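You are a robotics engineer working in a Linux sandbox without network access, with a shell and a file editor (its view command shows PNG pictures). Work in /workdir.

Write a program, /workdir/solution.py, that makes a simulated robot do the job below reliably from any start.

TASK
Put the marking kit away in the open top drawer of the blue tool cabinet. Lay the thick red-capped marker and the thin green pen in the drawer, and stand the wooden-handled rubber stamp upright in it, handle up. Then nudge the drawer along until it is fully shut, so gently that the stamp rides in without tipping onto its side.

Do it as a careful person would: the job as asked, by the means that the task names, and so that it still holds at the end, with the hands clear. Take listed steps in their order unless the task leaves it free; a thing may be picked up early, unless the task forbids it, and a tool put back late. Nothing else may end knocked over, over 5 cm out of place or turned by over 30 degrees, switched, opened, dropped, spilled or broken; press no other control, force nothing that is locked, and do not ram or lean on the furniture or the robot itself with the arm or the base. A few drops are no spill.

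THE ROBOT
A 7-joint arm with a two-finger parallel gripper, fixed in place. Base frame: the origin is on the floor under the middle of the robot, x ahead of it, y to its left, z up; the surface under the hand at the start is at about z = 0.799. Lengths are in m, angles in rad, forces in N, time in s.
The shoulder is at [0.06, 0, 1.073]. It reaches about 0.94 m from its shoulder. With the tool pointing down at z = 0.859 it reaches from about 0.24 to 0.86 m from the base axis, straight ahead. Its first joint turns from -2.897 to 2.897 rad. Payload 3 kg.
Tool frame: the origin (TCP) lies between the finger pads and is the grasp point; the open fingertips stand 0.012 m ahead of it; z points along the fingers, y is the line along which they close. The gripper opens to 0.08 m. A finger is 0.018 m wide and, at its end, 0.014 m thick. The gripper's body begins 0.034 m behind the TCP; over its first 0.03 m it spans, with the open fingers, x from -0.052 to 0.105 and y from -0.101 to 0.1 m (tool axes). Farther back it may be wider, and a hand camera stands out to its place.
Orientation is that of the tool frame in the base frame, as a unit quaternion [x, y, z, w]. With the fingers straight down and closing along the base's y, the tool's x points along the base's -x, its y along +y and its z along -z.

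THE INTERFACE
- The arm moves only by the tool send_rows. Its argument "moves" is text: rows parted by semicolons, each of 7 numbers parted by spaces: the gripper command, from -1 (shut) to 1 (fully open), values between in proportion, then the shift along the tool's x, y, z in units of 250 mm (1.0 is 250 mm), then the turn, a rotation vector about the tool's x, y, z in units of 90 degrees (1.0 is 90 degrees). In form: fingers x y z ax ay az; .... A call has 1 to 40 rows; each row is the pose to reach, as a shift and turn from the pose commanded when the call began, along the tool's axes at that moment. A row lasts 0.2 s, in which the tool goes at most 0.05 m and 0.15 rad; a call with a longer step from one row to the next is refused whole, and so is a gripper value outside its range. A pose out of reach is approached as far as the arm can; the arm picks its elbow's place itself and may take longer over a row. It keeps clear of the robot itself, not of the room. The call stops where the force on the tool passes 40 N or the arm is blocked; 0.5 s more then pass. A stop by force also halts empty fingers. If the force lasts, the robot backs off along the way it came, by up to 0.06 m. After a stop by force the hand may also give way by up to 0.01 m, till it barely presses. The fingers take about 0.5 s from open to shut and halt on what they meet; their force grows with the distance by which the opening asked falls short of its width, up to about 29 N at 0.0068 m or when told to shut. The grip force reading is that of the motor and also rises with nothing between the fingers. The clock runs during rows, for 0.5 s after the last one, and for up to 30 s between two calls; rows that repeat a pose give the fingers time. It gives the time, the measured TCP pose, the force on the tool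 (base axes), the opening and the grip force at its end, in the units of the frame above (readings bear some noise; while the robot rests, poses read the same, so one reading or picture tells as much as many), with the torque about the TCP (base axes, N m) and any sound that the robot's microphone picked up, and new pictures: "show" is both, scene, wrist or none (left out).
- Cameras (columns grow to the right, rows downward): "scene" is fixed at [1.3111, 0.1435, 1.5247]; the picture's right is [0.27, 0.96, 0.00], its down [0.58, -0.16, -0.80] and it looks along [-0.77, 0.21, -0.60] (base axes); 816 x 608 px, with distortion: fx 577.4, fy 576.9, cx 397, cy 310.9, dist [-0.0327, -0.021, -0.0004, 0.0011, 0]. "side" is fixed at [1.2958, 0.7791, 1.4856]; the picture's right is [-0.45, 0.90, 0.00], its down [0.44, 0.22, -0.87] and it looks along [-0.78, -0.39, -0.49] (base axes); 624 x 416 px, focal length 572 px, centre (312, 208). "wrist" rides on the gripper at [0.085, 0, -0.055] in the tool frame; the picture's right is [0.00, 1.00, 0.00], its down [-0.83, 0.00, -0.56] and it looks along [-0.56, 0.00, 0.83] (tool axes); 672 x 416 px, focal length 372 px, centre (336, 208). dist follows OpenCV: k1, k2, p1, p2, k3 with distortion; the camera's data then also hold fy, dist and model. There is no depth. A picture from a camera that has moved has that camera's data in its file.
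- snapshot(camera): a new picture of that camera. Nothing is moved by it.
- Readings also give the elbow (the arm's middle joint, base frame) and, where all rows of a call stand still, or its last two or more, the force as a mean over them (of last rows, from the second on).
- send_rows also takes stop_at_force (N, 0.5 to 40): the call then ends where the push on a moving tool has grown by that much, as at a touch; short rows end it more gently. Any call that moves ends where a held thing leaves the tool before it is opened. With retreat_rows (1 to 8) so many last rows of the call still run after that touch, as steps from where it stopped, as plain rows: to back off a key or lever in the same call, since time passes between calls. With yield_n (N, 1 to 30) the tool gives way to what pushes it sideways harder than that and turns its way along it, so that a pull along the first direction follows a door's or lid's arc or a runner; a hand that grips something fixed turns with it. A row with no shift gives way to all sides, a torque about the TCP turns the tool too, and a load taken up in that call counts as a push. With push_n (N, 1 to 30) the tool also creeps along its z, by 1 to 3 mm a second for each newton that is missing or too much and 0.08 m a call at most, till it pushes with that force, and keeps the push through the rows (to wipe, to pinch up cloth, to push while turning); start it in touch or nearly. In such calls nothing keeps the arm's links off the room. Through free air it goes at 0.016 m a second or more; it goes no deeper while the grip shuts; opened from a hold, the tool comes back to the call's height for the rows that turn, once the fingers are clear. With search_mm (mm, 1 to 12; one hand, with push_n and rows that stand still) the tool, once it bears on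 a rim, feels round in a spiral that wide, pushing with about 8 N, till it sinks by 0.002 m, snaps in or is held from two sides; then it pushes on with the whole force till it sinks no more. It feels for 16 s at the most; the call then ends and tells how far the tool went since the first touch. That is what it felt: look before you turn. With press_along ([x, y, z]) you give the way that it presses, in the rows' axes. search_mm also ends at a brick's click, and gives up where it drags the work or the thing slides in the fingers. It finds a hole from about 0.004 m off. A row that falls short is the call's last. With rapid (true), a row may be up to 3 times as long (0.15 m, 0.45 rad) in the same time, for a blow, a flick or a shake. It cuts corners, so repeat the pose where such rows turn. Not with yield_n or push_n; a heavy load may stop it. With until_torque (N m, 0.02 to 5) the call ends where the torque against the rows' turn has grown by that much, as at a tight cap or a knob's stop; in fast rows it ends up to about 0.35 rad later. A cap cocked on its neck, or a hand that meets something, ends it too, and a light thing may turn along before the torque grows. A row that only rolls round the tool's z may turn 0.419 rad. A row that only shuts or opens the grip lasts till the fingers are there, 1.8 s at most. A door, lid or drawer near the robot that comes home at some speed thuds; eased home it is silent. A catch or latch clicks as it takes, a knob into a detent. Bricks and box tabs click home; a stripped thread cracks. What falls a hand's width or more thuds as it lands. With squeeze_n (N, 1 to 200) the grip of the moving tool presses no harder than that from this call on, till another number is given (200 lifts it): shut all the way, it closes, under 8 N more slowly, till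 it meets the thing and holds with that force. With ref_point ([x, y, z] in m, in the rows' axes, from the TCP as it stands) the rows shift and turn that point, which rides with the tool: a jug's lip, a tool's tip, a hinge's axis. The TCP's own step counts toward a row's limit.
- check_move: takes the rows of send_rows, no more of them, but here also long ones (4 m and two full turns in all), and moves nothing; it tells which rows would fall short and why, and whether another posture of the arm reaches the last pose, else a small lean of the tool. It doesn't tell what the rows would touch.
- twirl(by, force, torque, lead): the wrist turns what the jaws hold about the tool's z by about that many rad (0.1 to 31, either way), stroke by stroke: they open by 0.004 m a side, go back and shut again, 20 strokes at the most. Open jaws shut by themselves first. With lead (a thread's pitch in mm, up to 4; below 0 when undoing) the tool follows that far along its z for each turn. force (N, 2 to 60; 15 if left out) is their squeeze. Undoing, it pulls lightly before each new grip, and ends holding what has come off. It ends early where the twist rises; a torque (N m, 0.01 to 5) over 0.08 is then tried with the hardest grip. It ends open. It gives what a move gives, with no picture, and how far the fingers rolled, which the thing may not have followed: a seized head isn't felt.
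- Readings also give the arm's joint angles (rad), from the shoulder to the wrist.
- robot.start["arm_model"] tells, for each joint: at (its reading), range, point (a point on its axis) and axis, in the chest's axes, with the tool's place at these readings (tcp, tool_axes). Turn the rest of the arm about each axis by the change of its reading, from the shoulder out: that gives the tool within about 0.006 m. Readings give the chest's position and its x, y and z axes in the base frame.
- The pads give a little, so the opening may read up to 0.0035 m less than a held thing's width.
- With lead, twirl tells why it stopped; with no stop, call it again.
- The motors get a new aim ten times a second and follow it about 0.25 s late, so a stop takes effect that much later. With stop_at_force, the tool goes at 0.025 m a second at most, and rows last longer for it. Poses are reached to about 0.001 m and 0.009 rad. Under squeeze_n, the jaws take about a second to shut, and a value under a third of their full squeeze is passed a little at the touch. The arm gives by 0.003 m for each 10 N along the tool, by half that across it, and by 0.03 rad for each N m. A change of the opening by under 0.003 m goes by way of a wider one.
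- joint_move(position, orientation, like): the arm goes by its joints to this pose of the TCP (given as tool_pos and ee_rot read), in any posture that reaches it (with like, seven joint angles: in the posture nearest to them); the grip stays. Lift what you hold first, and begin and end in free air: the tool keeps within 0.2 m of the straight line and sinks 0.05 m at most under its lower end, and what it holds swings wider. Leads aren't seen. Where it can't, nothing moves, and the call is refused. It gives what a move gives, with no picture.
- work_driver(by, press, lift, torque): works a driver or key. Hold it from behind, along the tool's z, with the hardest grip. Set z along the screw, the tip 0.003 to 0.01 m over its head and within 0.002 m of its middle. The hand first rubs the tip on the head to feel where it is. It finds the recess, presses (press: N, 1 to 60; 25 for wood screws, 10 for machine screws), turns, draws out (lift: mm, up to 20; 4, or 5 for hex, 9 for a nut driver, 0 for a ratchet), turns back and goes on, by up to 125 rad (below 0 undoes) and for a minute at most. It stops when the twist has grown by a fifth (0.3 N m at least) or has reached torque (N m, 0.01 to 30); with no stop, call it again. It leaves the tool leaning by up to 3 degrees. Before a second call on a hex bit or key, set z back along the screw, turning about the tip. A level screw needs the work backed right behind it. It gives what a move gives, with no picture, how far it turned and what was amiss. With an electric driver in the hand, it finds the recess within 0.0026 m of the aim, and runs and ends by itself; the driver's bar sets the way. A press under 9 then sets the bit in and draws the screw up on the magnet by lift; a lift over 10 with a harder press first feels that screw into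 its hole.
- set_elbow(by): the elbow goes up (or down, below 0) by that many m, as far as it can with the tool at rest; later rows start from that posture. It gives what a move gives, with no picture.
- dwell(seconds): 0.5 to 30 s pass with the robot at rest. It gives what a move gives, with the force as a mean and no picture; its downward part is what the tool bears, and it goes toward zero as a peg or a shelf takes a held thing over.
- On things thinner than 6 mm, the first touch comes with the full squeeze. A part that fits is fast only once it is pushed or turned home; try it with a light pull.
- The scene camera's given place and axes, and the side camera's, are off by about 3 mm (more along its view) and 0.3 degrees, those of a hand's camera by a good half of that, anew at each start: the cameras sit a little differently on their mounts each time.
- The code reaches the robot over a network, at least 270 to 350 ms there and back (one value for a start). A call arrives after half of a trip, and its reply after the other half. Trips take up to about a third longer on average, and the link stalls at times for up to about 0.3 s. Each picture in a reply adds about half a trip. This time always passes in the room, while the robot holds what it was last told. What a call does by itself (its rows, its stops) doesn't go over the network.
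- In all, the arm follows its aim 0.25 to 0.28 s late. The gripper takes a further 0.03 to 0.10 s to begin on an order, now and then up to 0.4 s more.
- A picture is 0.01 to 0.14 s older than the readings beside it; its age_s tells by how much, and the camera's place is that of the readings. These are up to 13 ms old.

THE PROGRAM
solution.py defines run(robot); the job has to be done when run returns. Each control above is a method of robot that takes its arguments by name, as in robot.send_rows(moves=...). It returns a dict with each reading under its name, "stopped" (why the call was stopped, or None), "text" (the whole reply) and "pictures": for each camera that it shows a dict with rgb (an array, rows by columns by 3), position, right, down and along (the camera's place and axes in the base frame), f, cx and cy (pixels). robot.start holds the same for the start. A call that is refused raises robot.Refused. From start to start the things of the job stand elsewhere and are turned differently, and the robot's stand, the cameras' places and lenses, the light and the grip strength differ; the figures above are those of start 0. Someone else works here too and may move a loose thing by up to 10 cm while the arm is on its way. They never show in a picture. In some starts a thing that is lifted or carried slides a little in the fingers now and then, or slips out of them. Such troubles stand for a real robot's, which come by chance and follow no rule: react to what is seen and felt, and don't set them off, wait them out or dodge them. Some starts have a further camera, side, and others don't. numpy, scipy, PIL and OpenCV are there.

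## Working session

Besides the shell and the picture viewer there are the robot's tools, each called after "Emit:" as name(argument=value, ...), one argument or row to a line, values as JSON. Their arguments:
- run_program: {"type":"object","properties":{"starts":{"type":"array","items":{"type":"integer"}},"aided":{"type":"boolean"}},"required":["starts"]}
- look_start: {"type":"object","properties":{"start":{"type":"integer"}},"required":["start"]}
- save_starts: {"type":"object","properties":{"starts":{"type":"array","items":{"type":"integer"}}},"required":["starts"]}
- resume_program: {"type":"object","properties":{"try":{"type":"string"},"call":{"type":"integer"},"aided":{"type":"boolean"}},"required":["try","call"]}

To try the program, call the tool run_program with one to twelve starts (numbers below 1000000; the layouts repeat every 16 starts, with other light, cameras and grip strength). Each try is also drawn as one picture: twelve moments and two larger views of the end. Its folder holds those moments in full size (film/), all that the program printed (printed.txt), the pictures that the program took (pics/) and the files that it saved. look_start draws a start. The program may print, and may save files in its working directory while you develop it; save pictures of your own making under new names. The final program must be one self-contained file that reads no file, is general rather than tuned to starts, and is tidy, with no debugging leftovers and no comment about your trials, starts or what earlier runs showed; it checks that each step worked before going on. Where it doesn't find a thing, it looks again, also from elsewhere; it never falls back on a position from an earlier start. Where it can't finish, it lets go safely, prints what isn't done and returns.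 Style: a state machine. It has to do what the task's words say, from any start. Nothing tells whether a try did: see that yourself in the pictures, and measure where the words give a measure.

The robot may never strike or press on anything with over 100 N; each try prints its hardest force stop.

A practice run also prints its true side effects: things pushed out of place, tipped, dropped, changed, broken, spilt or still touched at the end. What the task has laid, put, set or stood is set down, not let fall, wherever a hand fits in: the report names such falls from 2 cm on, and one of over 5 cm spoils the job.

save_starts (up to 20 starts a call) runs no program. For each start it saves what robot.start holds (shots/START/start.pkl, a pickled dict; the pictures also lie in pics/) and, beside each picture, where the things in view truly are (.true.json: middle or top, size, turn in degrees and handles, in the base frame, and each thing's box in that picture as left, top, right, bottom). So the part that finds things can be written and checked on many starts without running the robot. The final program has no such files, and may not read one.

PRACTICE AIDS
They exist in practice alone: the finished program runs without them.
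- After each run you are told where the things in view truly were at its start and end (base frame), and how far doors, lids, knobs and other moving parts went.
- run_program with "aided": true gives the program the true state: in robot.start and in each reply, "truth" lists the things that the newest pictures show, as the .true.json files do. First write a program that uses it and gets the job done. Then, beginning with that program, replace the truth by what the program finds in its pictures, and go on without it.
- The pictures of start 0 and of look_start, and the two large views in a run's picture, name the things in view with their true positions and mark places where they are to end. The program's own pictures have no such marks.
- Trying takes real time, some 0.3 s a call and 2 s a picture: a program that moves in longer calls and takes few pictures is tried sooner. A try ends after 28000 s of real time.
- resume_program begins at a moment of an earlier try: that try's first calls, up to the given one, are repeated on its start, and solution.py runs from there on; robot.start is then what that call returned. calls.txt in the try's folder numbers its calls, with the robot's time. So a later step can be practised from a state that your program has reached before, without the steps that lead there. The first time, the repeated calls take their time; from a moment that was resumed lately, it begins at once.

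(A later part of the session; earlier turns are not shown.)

```bash
cd /workdir && wc -l src/*.py && cat src/a_head.py src/b_vision.py
```

```text
  110 src/a_head.py
  357 src/b_vision.py
  378 src/c_plan.py
  405 src/d_job.py
 1250 total
"""Put the marking kit away in the tool cabinet's top drawer and ease the drawer shut.

The cabinet and the three things are found by fitting their shapes to the pictures.
Grips, resting places, viewpoints and routes are chosen among sampled candidates by
reach and clearance. A state machine (class Job) does the steps and checks each one.
Lengths are in m, angles in rad, forces in N; places are in the base frame unless noted.
"""
import enum
import functools
import itertools
from dataclasses import dataclass
from typing import NamedTuple

import cv2
import numpy as np
from scipy.spatial.transform import Rotation

UP = np.array([0.0, 0.0, 1.0])


# --------------------------------------------------------------------------- geometry

def unit(vectors):
    return vectors / (np.linalg.norm(vectors, axis=-1, keepdims=True) + 1e-12)


def dot(a, b):
    return (a * b).sum(-1)


def wrapped(angle):
    return (angle + np.pi) % (2 * np.pi) - np.pi


def turn(rotvec):
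    return Rotation.from_rotvec(rotvec).as_matrix()


def yawed(angle):
    return turn(np.multiply.outer(angle, UP))


def swing(start, end):
    """The smallest rotation that takes one direction to another."""
    normal = np.cross(start, end)
    return turn(unit(normal) * np.arctan2(np.linalg.norm(normal), start @ end))


def grid(*values):
    """All combinations of the given values, one per row."""
    return np.array(list(itertools.product(*values)), float)


class Frame(NamedTuple):
    place: np.ndarray
    axes: np.ndarray

    def outward(self, points):
        return np.asarray(points) @ self.axes.T + self.place

    def inward(self, points):
        return (np.asarray(points) - self.place) @ self.axes

    def carrying(self, inner):
        return Frame(self.outward(inner.place), self.axes @ inner.axes)

    def seen_from(self, outer):
        return Frame(outer.inward(self.place), outer.axes.T @ self.axes)


def corners(box):
    """A box is given by its spans: ((x0, x1), (y0, y1), (z0, z1))."""
    return grid(*box)


def skin(box, spacing):
    """Points all over the faces of a box."""
    points = grid(*(np.linspace(a, b, int(np.ceil(abs(b - a) / spacing)) + 1) for a, b in box))
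    return points[np.isclose(points[:, :, None], box).any((1, 2))]


def box_distance(boxes, points):
    """Signed distance of points from the nearest of some boxes, all in one frame."""
    coordinates = np.ascontiguousarray(np.moveaxis(np.atleast_2d(points), -1, 0), np.float32)
    nearest = np.inf
    for box in boxes:
        x, y, z = (np.abs(values - float(a + b) / 2) - abs(float(b - a)) / 2 for values, (a, b) in zip(coordinates, box))
        outside = np.sqrt(np.maximum(x, 0) ** 2 + np.maximum(y, 0) ** 2 + np.maximum(z, 0) ** 2)
        nearest = np.minimum(nearest, outside + np.minimum(np.maximum(np.maximum(x, y), z), 0))
    return nearest


def climb(score, start, steps, halvings):
    """Pattern search for the parameters with the highest score."""
    best, top = np.array(start, float), score(np.array(start, float))
    moves = np.diag(steps)
    moves = [*moves, *(a + sign * b for a, b in itertools.combinations(moves, 2) for sign in (1, -1))]
    for level in range(halvings + 1):
        for _ in range(12):
            before = top
            for move, sign in itertools.product(moves, (1, -1)):
                trial = best + sign * move / 2 ** level
                value = score(trial)
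                if value > top:
                    best, top = trial, value
            if top == before:
                break
    return best, top


# --------------------------------------------------------------------------- pictures

def ramp(value, low, high):
    return np.clip((value - low) / (high - low), 0, 1).astype(np.float32)


def colour_classes(rgb):
    """How much each pixel belongs to each colour, from 0 to 1, after a white balance."""
    image = cv2.GaussianBlur(rgb.astype(np.float32), (0, 0), 0.6)
    few = image[::4, ::4].reshape(-1, 3)
    grey = few[(np.ptp(few, axis=1) < 0.27 * few.max(1)) & (few.max(1) > 15)]
    if len(grey) > 50:
        cast = grey[grey.sum(1) <= np.percentile(grey.sum(1), 40)].mean(0)
        image *= cast.mean() / cast
    red, green, blue = cv2.split(image)
    value = np.maximum(np.maximum(red, green), blue)
    lowest = np.minimum(np.minimum(red, green), blue)
    warmth = (red - blue) / (red + 10)
    hue = (green - blue) / np.maximum(red - blue, 1)
    blueness = ramp((blue - red) / (blue + 12), 0.10, 0.24)
    return {
        "blue": blueness,
        "dark": ramp(value, 110, 75) * (1 - blueness),
        "red": ramp((red - green) / (red + 10), 0.22, 0.38) * ramp(hue, 0.30, 0.20),
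        "wood": ramp(warmth, 0.18, 0.30) * ramp(hue, 0.22, 0.32) * ramp(hue, 0.80, 0.68),
        "green": ramp((green - np.maximum(red, blue)) / (green + 10), 0.05, 0.15),
        "white": ramp(lowest, 80, 125) * ramp((value - lowest) / (value + 10), 0.28, 0.18),
    }


class View:
    """One picture with its camera. What the given convex solids hide is left out."""

    def __init__(self, picture, hiding=()):
        axes = np.column_stack([picture[name] for name in ("right", "down", "along")])
        self.camera = Frame(np.array(picture["position"], float), axes)
        self.focal = np.array([picture["f"], picture.get("fy", picture["f"])])
        self.centre = np.array([picture["cx"], picture["cy"]])
        self.lens = np.array(picture.get("dist", np.zeros(5)), float)
        self.size = np.array(picture["rgb"].shape[1::-1])
        self.clear = np.ones(picture["rgb"].shape[:2], np.float32)
        for solid in hiding:
            pixels, depth = self.project(solid)
            if depth.min() > 0.01:
                cv2.fillConvexPoly(self.clear, cv2.convexHull(pixels.astype(np.int32)), 0)
        self.colour = {name: share * self.clear for name, share in colour_classes(picture["rgb"]).items()}

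    def project(self, points):
        local = self.camera.inward(points)
        depth = local[..., 2]
        x, y = np.moveaxis(local[..., :2] / np.maximum(depth, 1e-3)[..., None], -1, 0)
        if self.lens.any():
            k1, k2, p1, p2, k3 = self.lens
            r2 = np.minimum(x * x + y * y, 1.2)
            gain = 1 + r2 * (k1 + r2 * (k2 + r2 * k3))
            x, y = (x * gain + 2 * p1 * x * y + p2 * (r2 + 2 * x * x),
                    y * gain + 2 * p2 * x * y + p1 * (r2 + 2 * y * y))
        return np.clip(np.stack([x, y], -1) * self.focal + self.centre, -2e4, 2e4), depth

    def meet(self, pixel, height):
        """Where the ray of a pixel meets a level plane."""
        flat = ((np.array(pixel) - self.centre) / self.focal).reshape(1, 1, 2)
        ray = self.camera.axes @ [*cv2.undistortPoints(flat, np.eye(3), self.lens).ravel(), 1]
        return self.camera.place + ray * (height - self.camera.place[2]) / min(ray[2], -1e-3)

    def sample(self, image, points):
        """Values of an image at a two-dimensional array of points; 0 outside the picture."""
        pixels, depth = self.project(points)
        pixels[depth < 0.01] = -10
        return cv2.remap(image, pixels.astype(np.float32), None, cv2.INTER_LINEAR)


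# --------------------------------------------------------------------------- the cabinet
# Its frame: the origin is on the floor under the middle of its front, x to the right, y to the back.

HALF_WIDTH, DEPTH, TOP_Z = 0.34, 0.46, 0.96
RIM_WIDTH, RIM_Z = 0.008, 0.97
DRAWER_HALF_WIDTH, DRAWER_Z, DRAWER_SIDE_Z, DRAWER_TRAVEL = 0.30, 0.799, 0.90, 0.375
PANEL_THICKNESS, PANEL_Z = 0.02, 0.932
HANDLE_DEPTH, HANDLE_Z, HANDLE_LIP_Z = 0.035, 0.929, 0.914


class Cabinet:
    """Where the cabinet stands and how far its top drawer is open."""

    SIDES = (((0, -1), 0.0, (-0.32, 0.32)), ((0, 1), DEPTH, (-0.32, 0.32)),
             ((-1, 0), HALF_WIDTH, (0.02, 0.44)), ((1, 0), HALF_WIDTH, (0.02, 0.44)))

    def __init__(self, x, y, yaw):
        self.stand = np.array([x, y, yaw])
        self.opening = None
        self.marks = np.zeros((0, 6))

    @property
    def frame(self):
        return Frame(np.array([*self.stand[:2], 0.0]), yawed(self.stand[2]))

    @classmethod
    def find(cls, views):
        """Search for a dark top in a blue rim with a dark drawer before it. None if there is none."""
        cell, reach, half = 0.01, 1.9, 56
        ticks = np.arange(-reach, reach, cell / 2) + cell / 4
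        plane = np.stack([*np.meshgrid(ticks, ticks), np.full((len(ticks),) * 2, RIM_Z - 0.004)], -1)
        blue, dark = (cv2.resize(sum(view.sample(view.colour[name] - 0.3 * view.clear, plane) for view in views),
                                 None, fx=0.5, fy=0.5, interpolation=cv2.INTER_AREA) for name in ("blue", "dark"))
        offsets = np.arange(-half, half + 1) * cell
        patch = np.stack([*np.meshgrid(offsets, offsets), np.zeros((len(offsets),) * 2)], -1)
        guesses = []
        for yaw in np.radians(np.arange(0, 360, 2.5)):
            x, y, _ = np.moveaxis(patch @ yawed(yaw), -1, 0)
            outside = np.maximum(np.abs(x) - HALF_WIDTH, np.abs(y) - DEPTH / 2)
            rim = np.abs(outside + RIM_WIDTH / 2) < 0.007
            mat = (outside < -0.025) & (outside > -0.06)
            drawer = (np.abs(x) < 0.15) & (np.abs(y + DEPTH / 2 + 0.13) < 0.07)
            behind = (np.abs(x) < 0.15) & (np.abs(y - DEPTH / 2 - 0.13) < 0.07)
            rim, mat, drawer, behind = (np.float32(part / part.sum()) for part in (rim, mat, drawer, behind))
            match = (cv2.matchTemplate(blue, rim - mat, cv2.TM_CCORR)
                     + cv2.matchTemplate(dark, 0.6 * mat + 0.3 * (drawer - behind), cv2.TM_CCORR))
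            _, value, _, where = cv2.minMaxLoc(match)
            middle = (np.array(where) + half + 0.5) * cell - reach
            guesses.append((value, *(middle - yawed(yaw)[:2, 1] * DEPTH / 2), yaw))
        cabinet = cls(*max(guesses)[1:])
        for span in (0.04, 0.03):
            cabinet.marks = np.zeros((0, 6))
            for view in views:
                cabinet.add_marks(view, span)
            cabinet.settle()
        sides_seen = np.unique(cabinet.marks[cabinet.fitting(), 2:4], axis=0, return_counts=True)[1]
        return cabinet if (sides_seen >= 8).sum() >= 3 else None

    def add_marks(self, view, span=0.035):
        """Note points on the edges of the blue rim: x, y, the side's normal, its offset, the error."""
        frame, step, width = self.frame, 0.0005, 8
        eye = frame.inward(view.camera.place)
        shifts = np.arange(-span, span, step)
        for normal, outer, extent in self.SIDES:
            normal = np.array([*normal, 0.0])
            line = np.outer(np.arange(*extent, 0.02), np.abs(np.cross(normal, UP)))
            from_within = eye @ normal < outer - RIM_WIDTH
            edges = [(outer - RIM_WIDTH, TOP_Z if from_within else RIM_Z, 1)]
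            if from_within:
                edges.append((outer, RIM_Z, -1))
            for offset, height, sign in edges:
                points = frame.outward(line[:, None] + np.outer(offset + shifts, normal) + height * UP)
                total = np.cumsum(view.sample(view.colour["blue"], points), axis=1)
                rise = sign * (total[:, 2 * width:] - 2 * total[:, width:-width] + total[:, :-2 * width]) / width
                good = (rise.max(1) > 0.45) & (view.sample(view.clear, points).min(1) > 0.99)
                found = points[np.arange(len(line)), rise.argmax(1) + width][good]
                error = 0.0015 + 0.013 * np.linalg.norm(found - view.camera.place, axis=1) ** 2
                side = np.tile([*normal[:2], offset], (len(found), 1))
                self.marks = np.vstack([self.marks, np.column_stack([found[:, :2], side, error])])

    def misfits(self):
        local = (self.marks[:, :2] - self.stand[:2]) @ self.frame.axes[:2, :2]
        return local, dot(local, self.marks[:, 2:4]) - self.marks[:, 4]

    def fitting(self):
        return np.abs(self.misfits()[1]) < self.marks[:, 5]

    def settle(self):
        """Robust least squares over all marks so far."""
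        normal, error = self.marks[:, 2:4], self.marks[:, 5]
        for strictness in (0, 0, 0.5, 1, 1, 2, 2, 2):
            local, misfit = self.misfits()
            slope = np.column_stack([normal, local[:, 0] * normal[:, 1] - local[:, 1] * normal[:, 0]])
            weight = 1 / (error ** 2 + (strictness * misfit) ** 2)
            change = np.linalg.solve((slope.T * weight) @ slope + 100 * np.eye(3), (slope.T * weight) @ misfit)
            self.stand += [*(self.frame.axes[:2, :2] @ change[:2]), change[2]]

    def drawer_opening(self, view):
        """How far the drawer is out, by the line where its bright handle meets blue. None if unseen."""
        step = 0.001
        ys = np.arange(-DRAWER_TRAVEL - 0.06, 0.04, step)
        xs = np.arange(-0.26, 0.261, 0.02)
        points = self.frame.outward(grid(xs, ys, [HANDLE_Z + 0.001]).reshape(len(xs), len(ys), 3))
        blue, bright = (np.cumsum(view.sample(view.colour[name], points), axis=1) for name in ("blue", "white"))
        at = np.arange(25, len(ys) - 8)
        edge = (blue[:, at + 7] - 2 * blue[:, at] + blue[:, at - 7]) / 7
        handle = (bright[:, at - 3] - bright[:, at - 25]) / 22
        evidence = (np.maximum(edge, 0) * handle).sum(0)
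        return -ys[at[evidence.argmax()]] if evidence.max() > 2.5 else None

    def surfaces(self):
        """The level areas where a thing may lie, as flat boxes in the cabinet's frame."""
        return {"top": ((-HALF_WIDTH, HALF_WIDTH), (0, DEPTH), (TOP_Z, TOP_Z)),
                "drawer": ((-DRAWER_HALF_WIDTH, DRAWER_HALF_WIDTH), (PANEL_THICKNESS - self.opening, 0.06),
                           (DRAWER_Z, DRAWER_Z))}

    def in_sight(self, eyes, points):
        """Whether the walls round the drawer leave the lines from the eyes to the points free."""
        eyes, points = self.frame.inward(eyes), self.frame.inward(points)

        def crossing(height):
            share = np.maximum(height - points[..., 2], 0) / np.maximum(eyes[..., 2] - points[..., 2], 1e-3)
            return points + share[..., None] * (eyes - points)

        return (points[..., 2] > PANEL_Z) | ((crossing(RIM_Z)[..., 1] < 0)
                                             & (crossing(PANEL_Z)[..., 1] > PANEL_THICKNESS - self.opening)
                                             & (np.abs(crossing(DRAWER_SIDE_Z)[..., 0]) < DRAWER_HALF_WIDTH))


# --------------------------------------------------------------------------- the things

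def turned_part(axis, *profile):
    """Vertices of a convex body of revolution about the x (0) or z (2) axis, from (position, radius) pairs."""
    angles = np.linspace(0, 2 * np.pi, 12, endpoint=False)
    points = np.array([[at, r * np.cos(a), r * np.sin(a)] for at, r in profile for a in angles])
    return np.roll(points, axis, axis=1)


@dataclass(frozen=True, eq=False)
class Shape:
    name: str
    parts: tuple        # (colour, vertices of a convex part); the first has the colour that is searched for
    boxes: tuple        # what has to be kept clear of
    anchor: tuple       # the middle of what has the first colour
    rests: tuple        # (rotation vector, height of the origin) for each way of lying; the first is the wanted one
    axis: tuple         # the direction of the gripped part
    width: float        # its thickness
    grip_offsets: tuple  # places along it where it can be gripped
    stands: bool = False

    def skin(self):
        return np.vstack([skin(box, 0.012) for box in self.boxes])


MARKER = Shape(
    "marker",
    parts=(("red", turned_part(0, (0.021, 0.009), (0.064, 0.009), (0.0675, 0.007))),
           ("white", turned_part(0, (-0.061, 0.0085), (0.019, 0.0085))),
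           ("red", turned_part(0, (-0.0675, 0.0075), (-0.062, 0.008)))),
    boxes=(((-0.0675, 0.0675), (-0.009, 0.009), (-0.009, 0.009)),),
    anchor=(0.044, 0, 0), rests=(((0, 0, 0), 0.009),), axis=(1, 0, 0), width=0.017,
    grip_offsets=(0.003, -0.01, -0.022, -0.034, -0.046, 0.033, 0.045))
PEN = Shape(
    "pen",
    parts=(("green", turned_part(0, (-0.063, 0.0048), (0.021, 0.0048))),
           ("white", turned_part(0, (0.054, 0.0038), (0.069, 0.001))),
           ("white", turned_part(0, (-0.071, 0.002), (-0.065, 0.002)))),
    boxes=(((-0.071, 0.071), (-0.005, 0.005), (-0.005, 0.005)),),
    anchor=(-0.021, 0, 0), rests=(((0, 0, 0), 0.005),), axis=(1, 0, 0), width=0.010,
    grip_offsets=(0.0, 0.01, 0.022, 0.034, 0.042, -0.012, -0.024, -0.036, -0.048))
STAMP = Shape(
    "stamp",
    parts=(("wood", corners(((-0.0305, 0.0305), (-0.0148, 0.0148), (-0.06, -0.043)))),
           ("wood", turned_part(2, (-0.043, 0.0085), (-0.016, 0.007))),
           ("wood", turned_part(2, (-0.016, 0.007), (-0.004, 0.0128), (0.005, 0.0128), (0.014, 0.009)))),
    boxes=(((-0.031, 0.031), (-0.015, 0.015), (-0.064, -0.043)), ((-0.009, 0.009), (-0.009, 0.009), (-0.043, -0.012)),
           ((-0.013, 0.013), (-0.013, 0.013), (-0.012, 0.014))),
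    anchor=(0, 0, -0.033),
    rests=(((0, 0, 0), 0.064), ((np.radians(92), 0, 0), 0.0135), ((0, np.radians(113), 0), 0.0135)),
    axis=(0, 0, 1), width=0.026, grip_offsets=(0.0,), stands=True)
KIT = (MARKER, PEN, STAMP)


class Sighting(NamedTuple):
    frame: Frame
    surface: str
    rest: int
    distance: float


class Match(NamedTuple):
    score: float        # grows with every pixel that has the expected colour
    quality: float      # the share of the visible pixels that have it
    visible: float      # the share of the thing that is in view


def match(view, shape, frame):
    """Draw the shape at that pose and compare it with the picture."""
    pixels, depth = view.project(frame.outward(np.vstack([points for _, points in shape.parts])))
    low = np.maximum(np.floor(pixels.min(0)), 0).astype(int)
    high = np.minimum(np.ceil(pixels.max(0)) + 1, view.size).astype(int)
    if depth.min() < 0.005 or (high <= low).any():
        return Match(0.0, 0.0, 0.0)
    window = np.s_[low[1]:high[1], low[0]:high[0]]
    ends = np.cumsum([len(points) for _, points in shape.parts])[:-1]
    outlines = [cv2.convexHull(part) for part in np.split(np.round((pixels - low) * 16).astype(np.int32), ends)]
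    labels = np.zeros((high - low)[::-1], np.uint8)
    for index in np.argsort([-part.mean() for part in np.split(depth, ends)]):
        cv2.fillConvexPoly(labels, outlines[index], int(index) + 1, shift=4)
    hits = sum(view.colour[colour][window][labels == index + 1].sum() for index, (colour, _) in enumerate(shape.parts))
    clear = view.clear[window] if shape.stands else view.clear[window] - view.colour["wood"][window]
    area = clear[labels > 0].sum()
    whole = sum(cv2.contourArea(outline) for outline in outlines) / 256
    return Match(hits - 0.4 * area, hits / (area + 1), area / (whole + 1))


def fit_resting(view, shape, rest, anchor_place, headings):
    """Fit place and heading of a thing that rests in a known way, from a guess for its anchor."""
    tipped = turn(shape.rests[rest][0])

    def posed(heading, along=0.0, across=0.0):
        level = yawed(heading)
        return Frame(anchor_place + level @ ([along, across, 0] - tipped @ shape.anchor), level @ tipped)

    start = max(headings, key=lambda heading: match(view, shape, posed(heading)).score)
    best, _ = climb(lambda guess: match(view, shape, posed(*guess)).score, (start, 0, 0), (0.12, 0.008, 0.004), 3)
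    return posed(*best)


def is_convincing(found):
    return found.quality > 0.6 and found.visible > 0.55


def track_thing(view, shape, known):
    """Fit a thing anew near where it was. None if it isn't seen well there."""
    level = known.frame.axes @ turn(shape.rests[known.rest][0]).T
    anchor = known.frame.outward(shape.anchor)
    frame = fit_resting(view, shape, known.rest, anchor, [np.arctan2(level[1, 0], level[0, 0])])
    found = match(view, shape, frame)
    if is_convincing(found) and found.quality > 0.8 and np.linalg.norm(frame.place - known.frame.place) < 0.012:
        return known._replace(frame=frame, distance=np.linalg.norm(anchor - view.camera.place))
    return None


def fit_held(view, shape, tool, expected):
    """How a thing sits between the fingers, in the tool frame. None if it isn't seen well."""
    def posed(pitch, x, z, roll=0.0, spin=0.0):
        return Frame(np.array([x, 0, z]), turn([roll, pitch, 0])).carrying(
            Frame(expected.place, expected.axes @ turn(spin * np.array(shape.axis))))

    def score(guess):
        return match(view, shape, tool.carrying(posed(*guess))).score

    steps = (0.08, 0.004, 0.003, 0.06, 0.15)[:5 if shape.stands else 3]
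    starts = [(pitch, 0, 0, 0, 0)[:len(steps)] for pitch in (0, -0.3, 0.3)]
    best, _ = max((climb(score, start, steps, 2) for start in starts), key=lambda result: result[1])
    found = match(view, shape, tool.carrying(posed(*best)))
    print("   held fit", shape.name, np.round(best, 4), np.round(found, 2), np.round(match(view, shape, tool.carrying(expected)), 2))
    return posed(*best) if found.quality > 0.75 and found.visible > 0.15 else None


def find_thing(view, shape, cabinet):
    """Look for a thing on the cabinet's top and in its drawer. None if it isn't seen well."""
    mask = cv2.morphologyEx((view.colour[shape.parts[0][0]] > 0.5).astype(np.uint8), cv2.MORPH_CLOSE, np.ones((7, 7)))
    count, _, stats, middles = cv2.connectedComponentsWithStats(mask)
    blobs = [index for index in range(1, count) if stats[index, cv2.CC_STAT_AREA] >= 12]
    quarter = np.radians(np.arange(0, 180, 10))
    best, best_score = None, 0.0
    for blob, (surface, area), rest in itertools.product(blobs, cabinet.surfaces().items(), range(len(shape.rests))):
        rotvec, height = shape.rests[rest]
        anchor = view.meet(middles[blob], area[2][0] + height + (turn(rotvec) @ shape.anchor)[2])
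        distance = np.linalg.norm(anchor - view.camera.place)
        size = stats[blob, cv2.CC_STAT_AREA] * (distance / view.focal[0]) ** 2
        spot = [*cabinet.frame.inward(anchor)[:2], area[2][0]]
        if box_distance([area], spot)[0] > 0.01 or not cabinet.in_sight(view.camera.place, anchor) or size < 1.2e-4:
            continue
        for headings in (quarter, quarter + np.pi)[:1 if shape.stands and rest == 0 else 2]:
            frame = fit_resting(view, shape, rest, anchor, headings)
            found = match(view, shape, frame)
            if found.score > best_score and is_convincing(found):
                best, best_score = Sighting(frame, surface, rest, distance), found.score
    return best
```

```bash
cd /workdir && cat src/c_plan.py
```

```text
# --------------------------------------------------------------------------- the arm's shape and reach
# A stance is a pose of the tool as six numbers: x, y, z, its heading about the vertical,
# and its roll and pitch away from pointing down. Headings are not wrapped, so that going
# evenly from one stance to another turns the last joint the way round that it can go.

DOWN = np.diag([-1.0, 1.0, -1.0])
SHOULDER = np.array([0.06, 0.0, 1.073])
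UPPER_ARM, FOREARM, FOREARM_BEND, WRIST_OFFSET, HAND_LENGTH = 0.3266, 0.3928, 0.2116, 0.088, 0.207
EASY_REACH, FULL_REACH = 0.685, 0.713
LAST_JOINT_MIDDLE, LAST_JOINT_SWING = -0.785, 2.86
FULL_OPENING = 0.08
WRIST_CAMERA = Frame(np.array([0.085, 0.0, -0.055]), turn([0, -0.596, 0]) @ yawed(np.pi / 2))
HAND_BOXES = (((-0.026, 0.026), (-0.102, 0.102), (-0.055, -0.034)), ((-0.033, 0.033), (-0.104, 0.104), (-0.12, -0.055)),
              ((-0.053, -0.03), (-0.018, 0.018), (-0.088, -0.048)), ((0.07, 0.112), (-0.02, 0.02), (-0.09, -0.05)),
              ((0.033, 0.07), (-0.008, 0.008), (-0.105, -0.07)))
HAND_POINTS = np.vstack([skin(box, 0.021) for box in HAND_BOXES])
FLANGE_BALLS = np.array([[0, 0, -0.15], [0, 0, -0.2], [0, 0, -0.25], [-0.03, -0.03, -0.15]])


def finger_boxes(opening):
    half = opening / 2
    return [((-depth, depth), (side * (half + inner), side * (half + outer)), height)
            for side in (1, -1)
            for depth, inner, outer, height in ((0.009, 0, 0.014, (-0.01, 0.012)), (0.011, 0.008, 0.026, (-0.036, -0.012)))]


@functools.lru_cache(maxsize=None)
def finger_points(opening):
    return np.vstack([skin(box, 0.01) for box in finger_boxes(opening)])


def axes_of(stances):
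    lean = np.concatenate([stances[..., 4:6], np.zeros_like(stances[..., :1])], -1)
    return yawed(stances[..., 3]) @ DOWN @ turn(lean)


def frame_of(stance):
    return Frame(stance[:3], axes_of(stance))


def placed(points, stances):
    """Points of the tool frame, in the base frame for each of the stances."""
    return points @ axes_of(stances).transpose(0, 2, 1) + stances[:, None, :3]


class Posture(NamedTuple):
    elbow: np.ndarray
    wrist: np.ndarray
    wrist_axis: np.ndarray
    stretch: np.ndarray
    twist: np.ndarray
    bend: np.ndarray
    last_joint: np.ndarray


def posture(places, axes):
    """How the arm holds the tool with its elbow up."""
    x, y, z = np.moveaxis(axes, -1, 0)
    flange = places - HAND_LENGTH * z
    forearm = unit(flange - SHOULDER)
    for _ in range(5):
        offset = unit(forearm - dot(forearm, z)[..., None] * z)
        wrist = flange - WRIST_OFFSET * offset
        stretch = np.linalg.norm(wrist - SHOULDER, axis=-1)
        ahead = unit(wrist - SHOULDER)
        above = unit(UP - ahead[..., 2:] * ahead)
        rise, dip = (np.arccos(np.clip((a * a + stretch ** 2 - b * b) / (2 * a * stretch), -1, 1))[..., None]
                     for a, b in ((UPPER_ARM, FOREARM), (FOREARM, UPPER_ARM)))
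        forearm = np.cos(dip + FOREARM_BEND) * ahead - np.sin(dip + FOREARM_BEND) * above
    elbow = SHOULDER + UPPER_ARM * (np.cos(rise) * ahead + np.sin(rise) * above)
    wrist_axis = np.cross(z, offset)
    twist, bend = (np.arccos(np.clip(cosine, -1, 1)) for cosine in (dot(wrist_axis, np.cross(ahead, above)), dot(forearm, z)))
    last_joint = LAST_JOINT_MIDDLE + wrapped(np.arctan2(dot(offset, y), -dot(offset, x)) - LAST_JOINT_MIDDLE)
    return Posture(elbow, wrist, wrist_axis, stretch, twist, bend, last_joint)


def stances_of(places, axes, last_joint=None):
    """The stances for poses of the tool."""
    level_z = axes[..., 2, :]
    lean = np.stack([level_z[..., 1], -level_z[..., 0], np.zeros(level_z.shape[:-1])], -1)
    lean = -unit(lean) * np.arccos(np.clip(-level_z[..., 2:], -1, 1))
    level = axes @ turn(-lean)
    heading = np.arctan2(-level[..., 1, 0], -level[..., 0, 0])
    if last_joint is None:
        last_joint = posture(places, axes).last_joint
    expected = np.arctan2(places[..., 1], places[..., 0] - SHOULDER[0]) - last_joint
    return np.concatenate([places, (expected + wrapped(heading - expected))[..., None], lean[..., :2]], -1)


def strain(stances):
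    """0 for an easy posture, rising to 1 at the arm's limits."""
    arm = posture(stances[:, :3], axes_of(stances))
    return np.maximum.reduce([
        np.zeros(len(stances)),
        (arm.stretch - EASY_REACH) / (FULL_REACH - EASY_REACH),
        (0.29 - np.linalg.norm((arm.wrist - SHOULDER)[:, :2], axis=1)) / 0.10,
        (0.35 - np.linalg.norm((stances[:, :3] - SHOULDER)[:, :2], axis=1)) / 0.09,
        (arm.twist - 1.0) / 0.7,
        (0.6 - arm.bend) / 0.35,
        (arm.bend - 2.2) / 0.3,
        (np.abs(arm.last_joint - LAST_JOINT_MIDDLE) - (LAST_JOINT_SWING - 0.55)) / 0.4])


def within_reach(stances, stretch=FULL_REACH - 0.0005):
    """Draw stances that lie too far out toward the shoulder."""
    stances = np.array(stances, float)
    for _ in range(2):
        arm = posture(stances[..., :3], axes_of(stances))
        stances[..., :2] -= unit((arm.wrist - SHOULDER)[..., :2]) * np.maximum(arm.stretch - stretch, 0)[..., None]
    return stances


def backed(stances, distance):
    """The stances moved back along the fingers."""
    return stances - distance * np.concatenate([axes_of(stances)[..., 2], np.zeros_like(stances[..., :3])], -1)


def between(start, goal, shares):
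    return within_reach(start + np.outer(shares, goal - start))


def limbs(stances):
    """Balls round the wrist and the forearm: middles for each stance, and radii."""
    arm = posture(stances[:, :3], axes_of(stances))
    wrist = arm.wrist[:, None] + arm.wrist_axis[:, None] * np.array([-0.055, 0, 0.055])[:, None]
    forearm = arm.wrist[:, None] + (arm.elbow - arm.wrist)[:, None] * np.array([0.25, 0.5, 0.75, 1])[:, None]
    return np.concatenate([placed(FLANGE_BALLS, stances), wrist, forearm], 1), np.repeat([0.052, 0.062, 0.08], [4, 3, 4])


# --------------------------------------------------------------------------- planning

AMPLE = 0.02
HOVER = 0.09
TIP_GAP = 0.0015


class Held(NamedTuple):
    shape: Shape
    frame: Frame        # in the tool frame

    def points(self):
        return self.frame.outward(self.shape.skin)


class Room:
    """What the arm has to keep clear of."""

    def __init__(self, cabinet, things, opening=None):
        self.cabinet = cabinet
        out = cabinet.opening if opening is None else opening
        across, inner = (-HALF_WIDTH, HALF_WIDTH), DRAWER_HALF_WIDTH
        self.floors = [(across, (0, DEPTH), (0, TOP_Z)), ((-inner, inner), (-out, 0), (0.7, DRAWER_Z))]
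        self.walls = [
            (across, (0, RIM_WIDTH), (0.7, RIM_Z)), (across, (DEPTH - RIM_WIDTH, DEPTH), (0.7, RIM_Z)),
            ((-inner - 0.02, inner + 0.02), (-out - HANDLE_DEPTH, -out + PANEL_THICKNESS), (0.7, PANEL_Z)),
            ((-2, 2), (DEPTH + 0.01, 1), (0, 3)), ((-2, -HALF_WIDTH - 0.34), (0, 1), (0, 3))]
        for side in (1, -1):
            self.walls += [((side * (HALF_WIDTH - RIM_WIDTH), side * HALF_WIDTH), (0, DEPTH), (0.7, RIM_Z)),
                           ((side * inner, side * (inner + 0.02)), (-out, 0), (0.7, DRAWER_SIDE_Z))]
        # Glassware hardly shows in pictures, so the part of the top that is beyond the kit is shunned.
        kit = [cabinet.frame.inward(seen.frame.place)[0] for seen in things.values() if seen.surface == "top"]
        self.walls.append(((max([0.0, *kit]) + 0.125, HALF_WIDTH + 0.1), (0.02, DEPTH), (TOP_Z, TOP_Z + 0.17)))
        self.things = things

    def distance(self, points):
        """From the nearest wall or thing."""
        gaps = [box_distance(self.walls, self.cabinet.frame.inward(points)) - 0.002]
        gaps += [box_distance(shape.boxes, seen.frame.inward(points)) - 0.001 - 0.007 * seen.distance
                 for shape, seen in self.things.items()]
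        return np.min(gaps, 0)

    def height(self, points):
        """From the nearest surface that things lie on."""
        return box_distance(self.floors, self.cabinet.frame.inward(points))

    def spare(self, stances, opening, held=None, landing=True):
        """The room left at each stance, AMPLE at most. For a landing, fingertips and load may go down to a surface."""
        tips = finger_points(opening) if held is None else np.vstack([finger_points(opening), held.points()])
        tips = placed(tips, stances)
        height = self.height(tips).min(1)
        if landing:
            height = np.where(height > -0.003, AMPLE, height)
        balls, radii = limbs(stances)
        body = np.concatenate([placed(HAND_POINTS, stances), balls], 1)
        radii = np.concatenate([np.full(len(HAND_POINTS), 0.003), radii])
        gaps = np.minimum(self.distance(body), self.height(body)) - radii
        return np.minimum.reduce([height, self.distance(tips).min(1), gaps.min(1), np.full(len(stances), AMPLE)])

    def leg_spare(self, start, goal, opening, held, landing):
        count = int(max(np.linalg.norm((goal - start)[:3]) / 0.015, np.linalg.norm((goal - start)[3:]) / 0.12)) + 2
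        stances = between(start, goal, np.linspace(0, 1, count))
        if strain(stances).max() > max(1.0, strain(stances[:1])[0]) + 0.05:
            return -1.0
        return self.spare(stances, opening, held, landing).min()

    def route(self, start, goal, opening, held=None):
        """Stances that lead up, across and down to the goal, as low as is safe. None if there is no way."""
        ends = self.spare(np.array([start, goal]), opening, held)
        best, most = None, min(0.0, ends[0]) - 0.002
        for height in (0.0, 1.0, 1.015, 1.03, 1.05, 1.075, 1.1, 1.13, 1.17, 1.22):
            corner = [stance if stance[2] > height - 0.005 else within_reach([*stance[:2], height, *stance[3:]], 0.708)
                      for stance in (start, goal)]
            upright = min(self.leg_spare(start, corner[0], opening, held, True),
                          self.leg_spare(corner[1], goal, opening, held, True))
            spare = self.leg_spare(*corner, opening, held, False)
            if upright < min(0.0, ends[0]) - 0.002:
                continue
            if spare > most + 0.002:
                best, most = [*corner, goal], spare
            if spare > AMPLE - 0.003:
                break
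        return best


def crowding(spare):
    return np.where(spare > 0, 1.5 * (1 - spare / AMPLE) ** 2, np.inf)


def effort(stances):
    value = strain(stances)
    return np.where(value <= 1, value ** 2, np.inf)


def cheapest(costs, surcharge, most, batch=80):
    """Indices in the order of cost plus surcharge; the surcharge is worked out only as far as needed."""
    order = np.argsort(costs)[:np.isfinite(costs).sum()]
    totals = np.full(len(costs), np.inf)
    for first in range(0, len(order), batch):
        chosen = order[first:first + batch]
        totals[chosen] = costs[chosen] + surcharge(chosen)
        bound = costs[order[first + batch]] if first + batch < len(order) else np.inf
        while totals.min() < bound:
            index = totals.argmin()
            totals[index] = np.inf
            yield index
            most -= 1
            if most == 0:
                return


def travel(stances, start):
    return 0.3 * np.linalg.norm(stances[:, :3] - start[:3], axis=1) + 0.08 * np.linalg.norm(stances[:, 3:] - start[3:], axis=1)


class Grip(NamedTuple):
    stance: np.ndarray
    opening: float
    held: Held


def grips(room, shape, start):
    """Ways to grip a thing, the best first."""
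    seen = room.things[shape]
    along = seen.frame.axes @ shape.axis
    floor = room.cabinet.surfaces()[seen.surface][2][0]
    upright = along[2] > 0.8
    if upright:
        options = grid([0], np.radians(np.arange(0, 360, 10)), [0], np.radians(np.arange(-50, 61, 5)), [0], [0.02, 0.012])
        direction = seen.frame.axes[:, 0]
    else:
        skews = [0] if shape.stands else [0, -0.3, 0.3, -0.55, 0.55, -0.8, 0.8]
        roll = 0.007 * shape.width / 0.001
        options = grid(shape.grip_offsets, [0, np.pi], [0, -roll, roll], np.radians(np.arange(-25, 56, 8 + 1 / 3)),
                       skews, [0.011, 0.006])
        direction = along
    offset, heading, roll, pitch, skew, play = options.T
    opening = np.minimum(2 * play + (shape.width + 0.018 * np.abs(np.sin(skew))) / np.cos(skew), FULL_OPENING)
    spots = seen.frame.place + np.outer(offset, along)
    axes = axes_of(np.column_stack([spots, np.arctan2(direction[1], direction[0]) + heading + skew, roll, pitch]))
    tip_drop = dot(np.abs(axes[:, 2]), np.column_stack([np.full(len(axes), 0.009), opening / 2 + 0.014, np.full(len(axes), 0.012)]))
    back = np.maximum(floor + TIP_GAP + tip_drop - spots[:, 2], 0) / -axes[:, 2, 2]
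    stances = stances_of(spots - back[:, None] * axes[..., 2], axes)

    lean_now = np.arccos(np.clip(-axes[:, 2, 2], -1, 1))
    lean_later = np.arccos(np.clip(-axes[..., 2] @ (along if shape.stands else UP), -1, 1))
    costs = (8 * np.abs(offset) + 0.6 * (lean_now ** 2 + lean_later ** 2) + 0.6 * (roll != 0) + 2 * np.abs(skew)
             + 0.3 * (play < play.max()) + 0.15 * np.abs(np.sin(heading)) + 0.7 * np.minimum(pitch, 0) ** 2
             + effort(stances) + travel(stances, start))
    others = Room(room.cabinet, {other: known for other, known in room.things.items() if other is not shape})
    own = seen.frame.outward(shape.skin)

    def surcharge(chosen):
        spare = np.empty(len(chosen))
        for width in np.unique(opening[chosen]):
            same = opening[chosen] == width
            spare[same] = np.minimum(others.spare(stances[chosen[same]], width),
                                     others.spare(backed(stances[chosen[same]], 0.02), width))
        local = (own - stances[chosen, None, :3]) @ axes[chosen]
        palm = box_distance(HAND_BOXES, local).min(1)
        swung = (own - spots[chosen, None]) @ yawed(-skew[chosen]) + spots[chosen, None]
        blocked = (skew[chosen] != 0) & (others.distance(swung).min(1) < 0.004)
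        return crowding(np.minimum(spare, 2 * palm - 0.006)) + np.where(blocked, np.inf, 0)

    for index in cheapest(costs, surcharge, 25):
        aligned = Frame(spots[index], yawed(skew[index])).carrying(Frame(seen.frame.place - spots[index], seen.frame.axes))
        yield Grip(stances[index], opening[index], Held(shape, aligned.seen_from(frame_of(stances[index]))))


def levelled(tool_axes, held):
    """The tool's axes, turned as little as makes the held thing stand or lie as it should."""
    along = tool_axes @ held.frame.axes @ held.shape.axis
    return swing(along, UP if held.shape.stands else unit(along * [1, 1, 0])) @ tool_axes


def release_opening(shape):
    return shape.width + (0.03 if shape.stands else 0.018)


def landing_height(axes, held, floor):
    """The TCP's height at which the held thing or a fingertip touches the floor."""
    resting = floor + held.shape.rests[0][1] - axes[..., 2, :] @ held.frame.place
    tips = (axes[..., 2, :] @ finger_points(release_opening(held.shape)).T).min(-1)
    return np.maximum(resting, floor - tips)


def landings(room, held, start, surface="drawer"):
    """Stances that set the held thing down on a surface, lengthwise to the drawer's travel; the best first."""
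    cabinet = room.cabinet
    (left, right), (front, back), (floor, _) = cabinet.surfaces()[surface]
    back = min(back, 0.0) if surface == "drawer" else back
    x, y, skew = grid(np.arange(left + 0.06, right - 0.05, 0.03), np.arange(front + 0.08, back - 0.06, 0.03),
                      np.radians(np.arange(0, 360, 15))).T
    tool_axes = levelled(axes_of(start), held)
    length = tool_axes @ held.frame.axes[:, 0]
    axes = yawed(cabinet.stand[2] + np.pi / 2 + skew - np.arctan2(length[1], length[0])) @ tool_axes
    spots = cabinet.frame.outward(np.column_stack([x, y, np.full(len(x), floor)]))
    places = spots - axes @ held.frame.place
    places[:, 2] = landing_height(axes, held, floor)
    stances = stances_of(places, axes)
    costs = 0.6 * np.abs(np.sin(skew)) + 2 * np.abs(y - (front + back) / 2) + effort(stances) + 2 * travel(stances, start)
    opening = release_opening(held.shape)

    def surcharge(chosen):
        apart = room.distance(placed(held.points(), stances[chosen])).min(1)
        spare = np.minimum(room.spare(stances[chosen], opening), room.spare(backed(stances[chosen], 0.05), opening))
        return 2 * crowding(np.minimum(spare, (apart - 0.015) / 2.5).clip(max=AMPLE))

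    for index in cheapest(costs, surcharge, 12):
        yield stances[index]


def viewpoints(room, points, start, shunned=()):
    """Stances from which the wrist camera shows the points, the best first; away from the shunned ones."""
    distance, heading, pitch = grid([0.24, 0.3, 0.36, 0.42, 0.5], np.radians(np.arange(0, 360, 15)),
                                    np.radians([-10, 0, 12, 24, 36])).T
    axes = axes_of(np.column_stack([np.zeros((len(pitch), 3)), heading, np.zeros(len(pitch)), pitch]))
    aim = unit(WRIST_CAMERA.axes @ [0, -0.12, 1])
    places = points.mean(0) - distance[:, None] * (axes @ aim) - axes @ WRIST_CAMERA.place
    stances = within_reach(stances_of(places, axes), EASY_REACH)
    local = WRIST_CAMERA.inward((points - stances[:, None, :3]) @ axes)
    u, v = np.moveaxis(local[..., :2] / np.maximum(local[..., 2:], 1e-3), -1, 0)
    eyes = placed(WRIST_CAMERA.place[None], stances)
    shown = (np.abs(u) < 0.87) & (v > -0.53) & (v < np.where(np.abs(u) < 0.33, 0.53, 0.25)) & room.cabinet.in_sight(eyes, points)
    sight = unit(eyes[:, 0] - points.mean(0))
    costs = 4 * (1 - shown.mean(1)) + 1.5 * distance + 1.5 * (1 - sight[:, 2]) + effort(stances) + travel(stances, start)
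    for stance in shunned:
        costs += np.maximum(1 - np.abs(wrapped(stances[:, 3] - stance[3])), 0) * (np.linalg.norm(stances[:, :3] - stance[:3], axis=1) < 0.2)
    for index in cheapest(costs, lambda chosen: 3 * crowding(room.spare(stances[chosen], FULL_OPENING, landing=False)), 12):
        yield stances[index]


def nudges(room, start):
    """Stances in which the shut fingertips just touch the handle's lip, the best first."""
    cabinet = room.cabinet
    x, lean, heading = grid(np.arange(-0.15, 0.151, 0.05), [0.3, 0.42, 0.55], [np.pi / 2, -np.pi / 2]).T
    axes = turn(np.outer(lean, [1, 0, 0])) @ yawed(heading) @ DOWN
    tips = corners(((-0.009, 0.009), (0, 0), (0.012, 0.012))) @ axes.transpose(0, 2, 1)
    leading = tips[np.arange(len(x)), tips[..., 1].argmax(1)]
    lip = np.column_stack([x, np.full(len(x), -cabinet.opening - HANDLE_DEPTH), np.full(len(x), HANDLE_LIP_Z)])
    stances = stances_of(cabinet.frame.outward(lip - leading), cabinet.frame.axes @ axes)
    inward = np.append(cabinet.frame.axes[:, 1], np.zeros(3))
    shut = Room(cabinet, {}, opening=0.0)
    costs = (3 * np.abs(x) + np.abs(lean - 0.42) + travel(stances, start)
             + np.max([effort(stances + run * inward) for run in np.linspace(-0.04, cabinet.opening + 0.02, 12)], 0)
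             + crowding(shut.spare(stances + (cabinet.opening - 0.025) * inward, 0.0)))
    return [stances[index] for index in np.argsort(costs) if np.isfinite(costs[index])]
```

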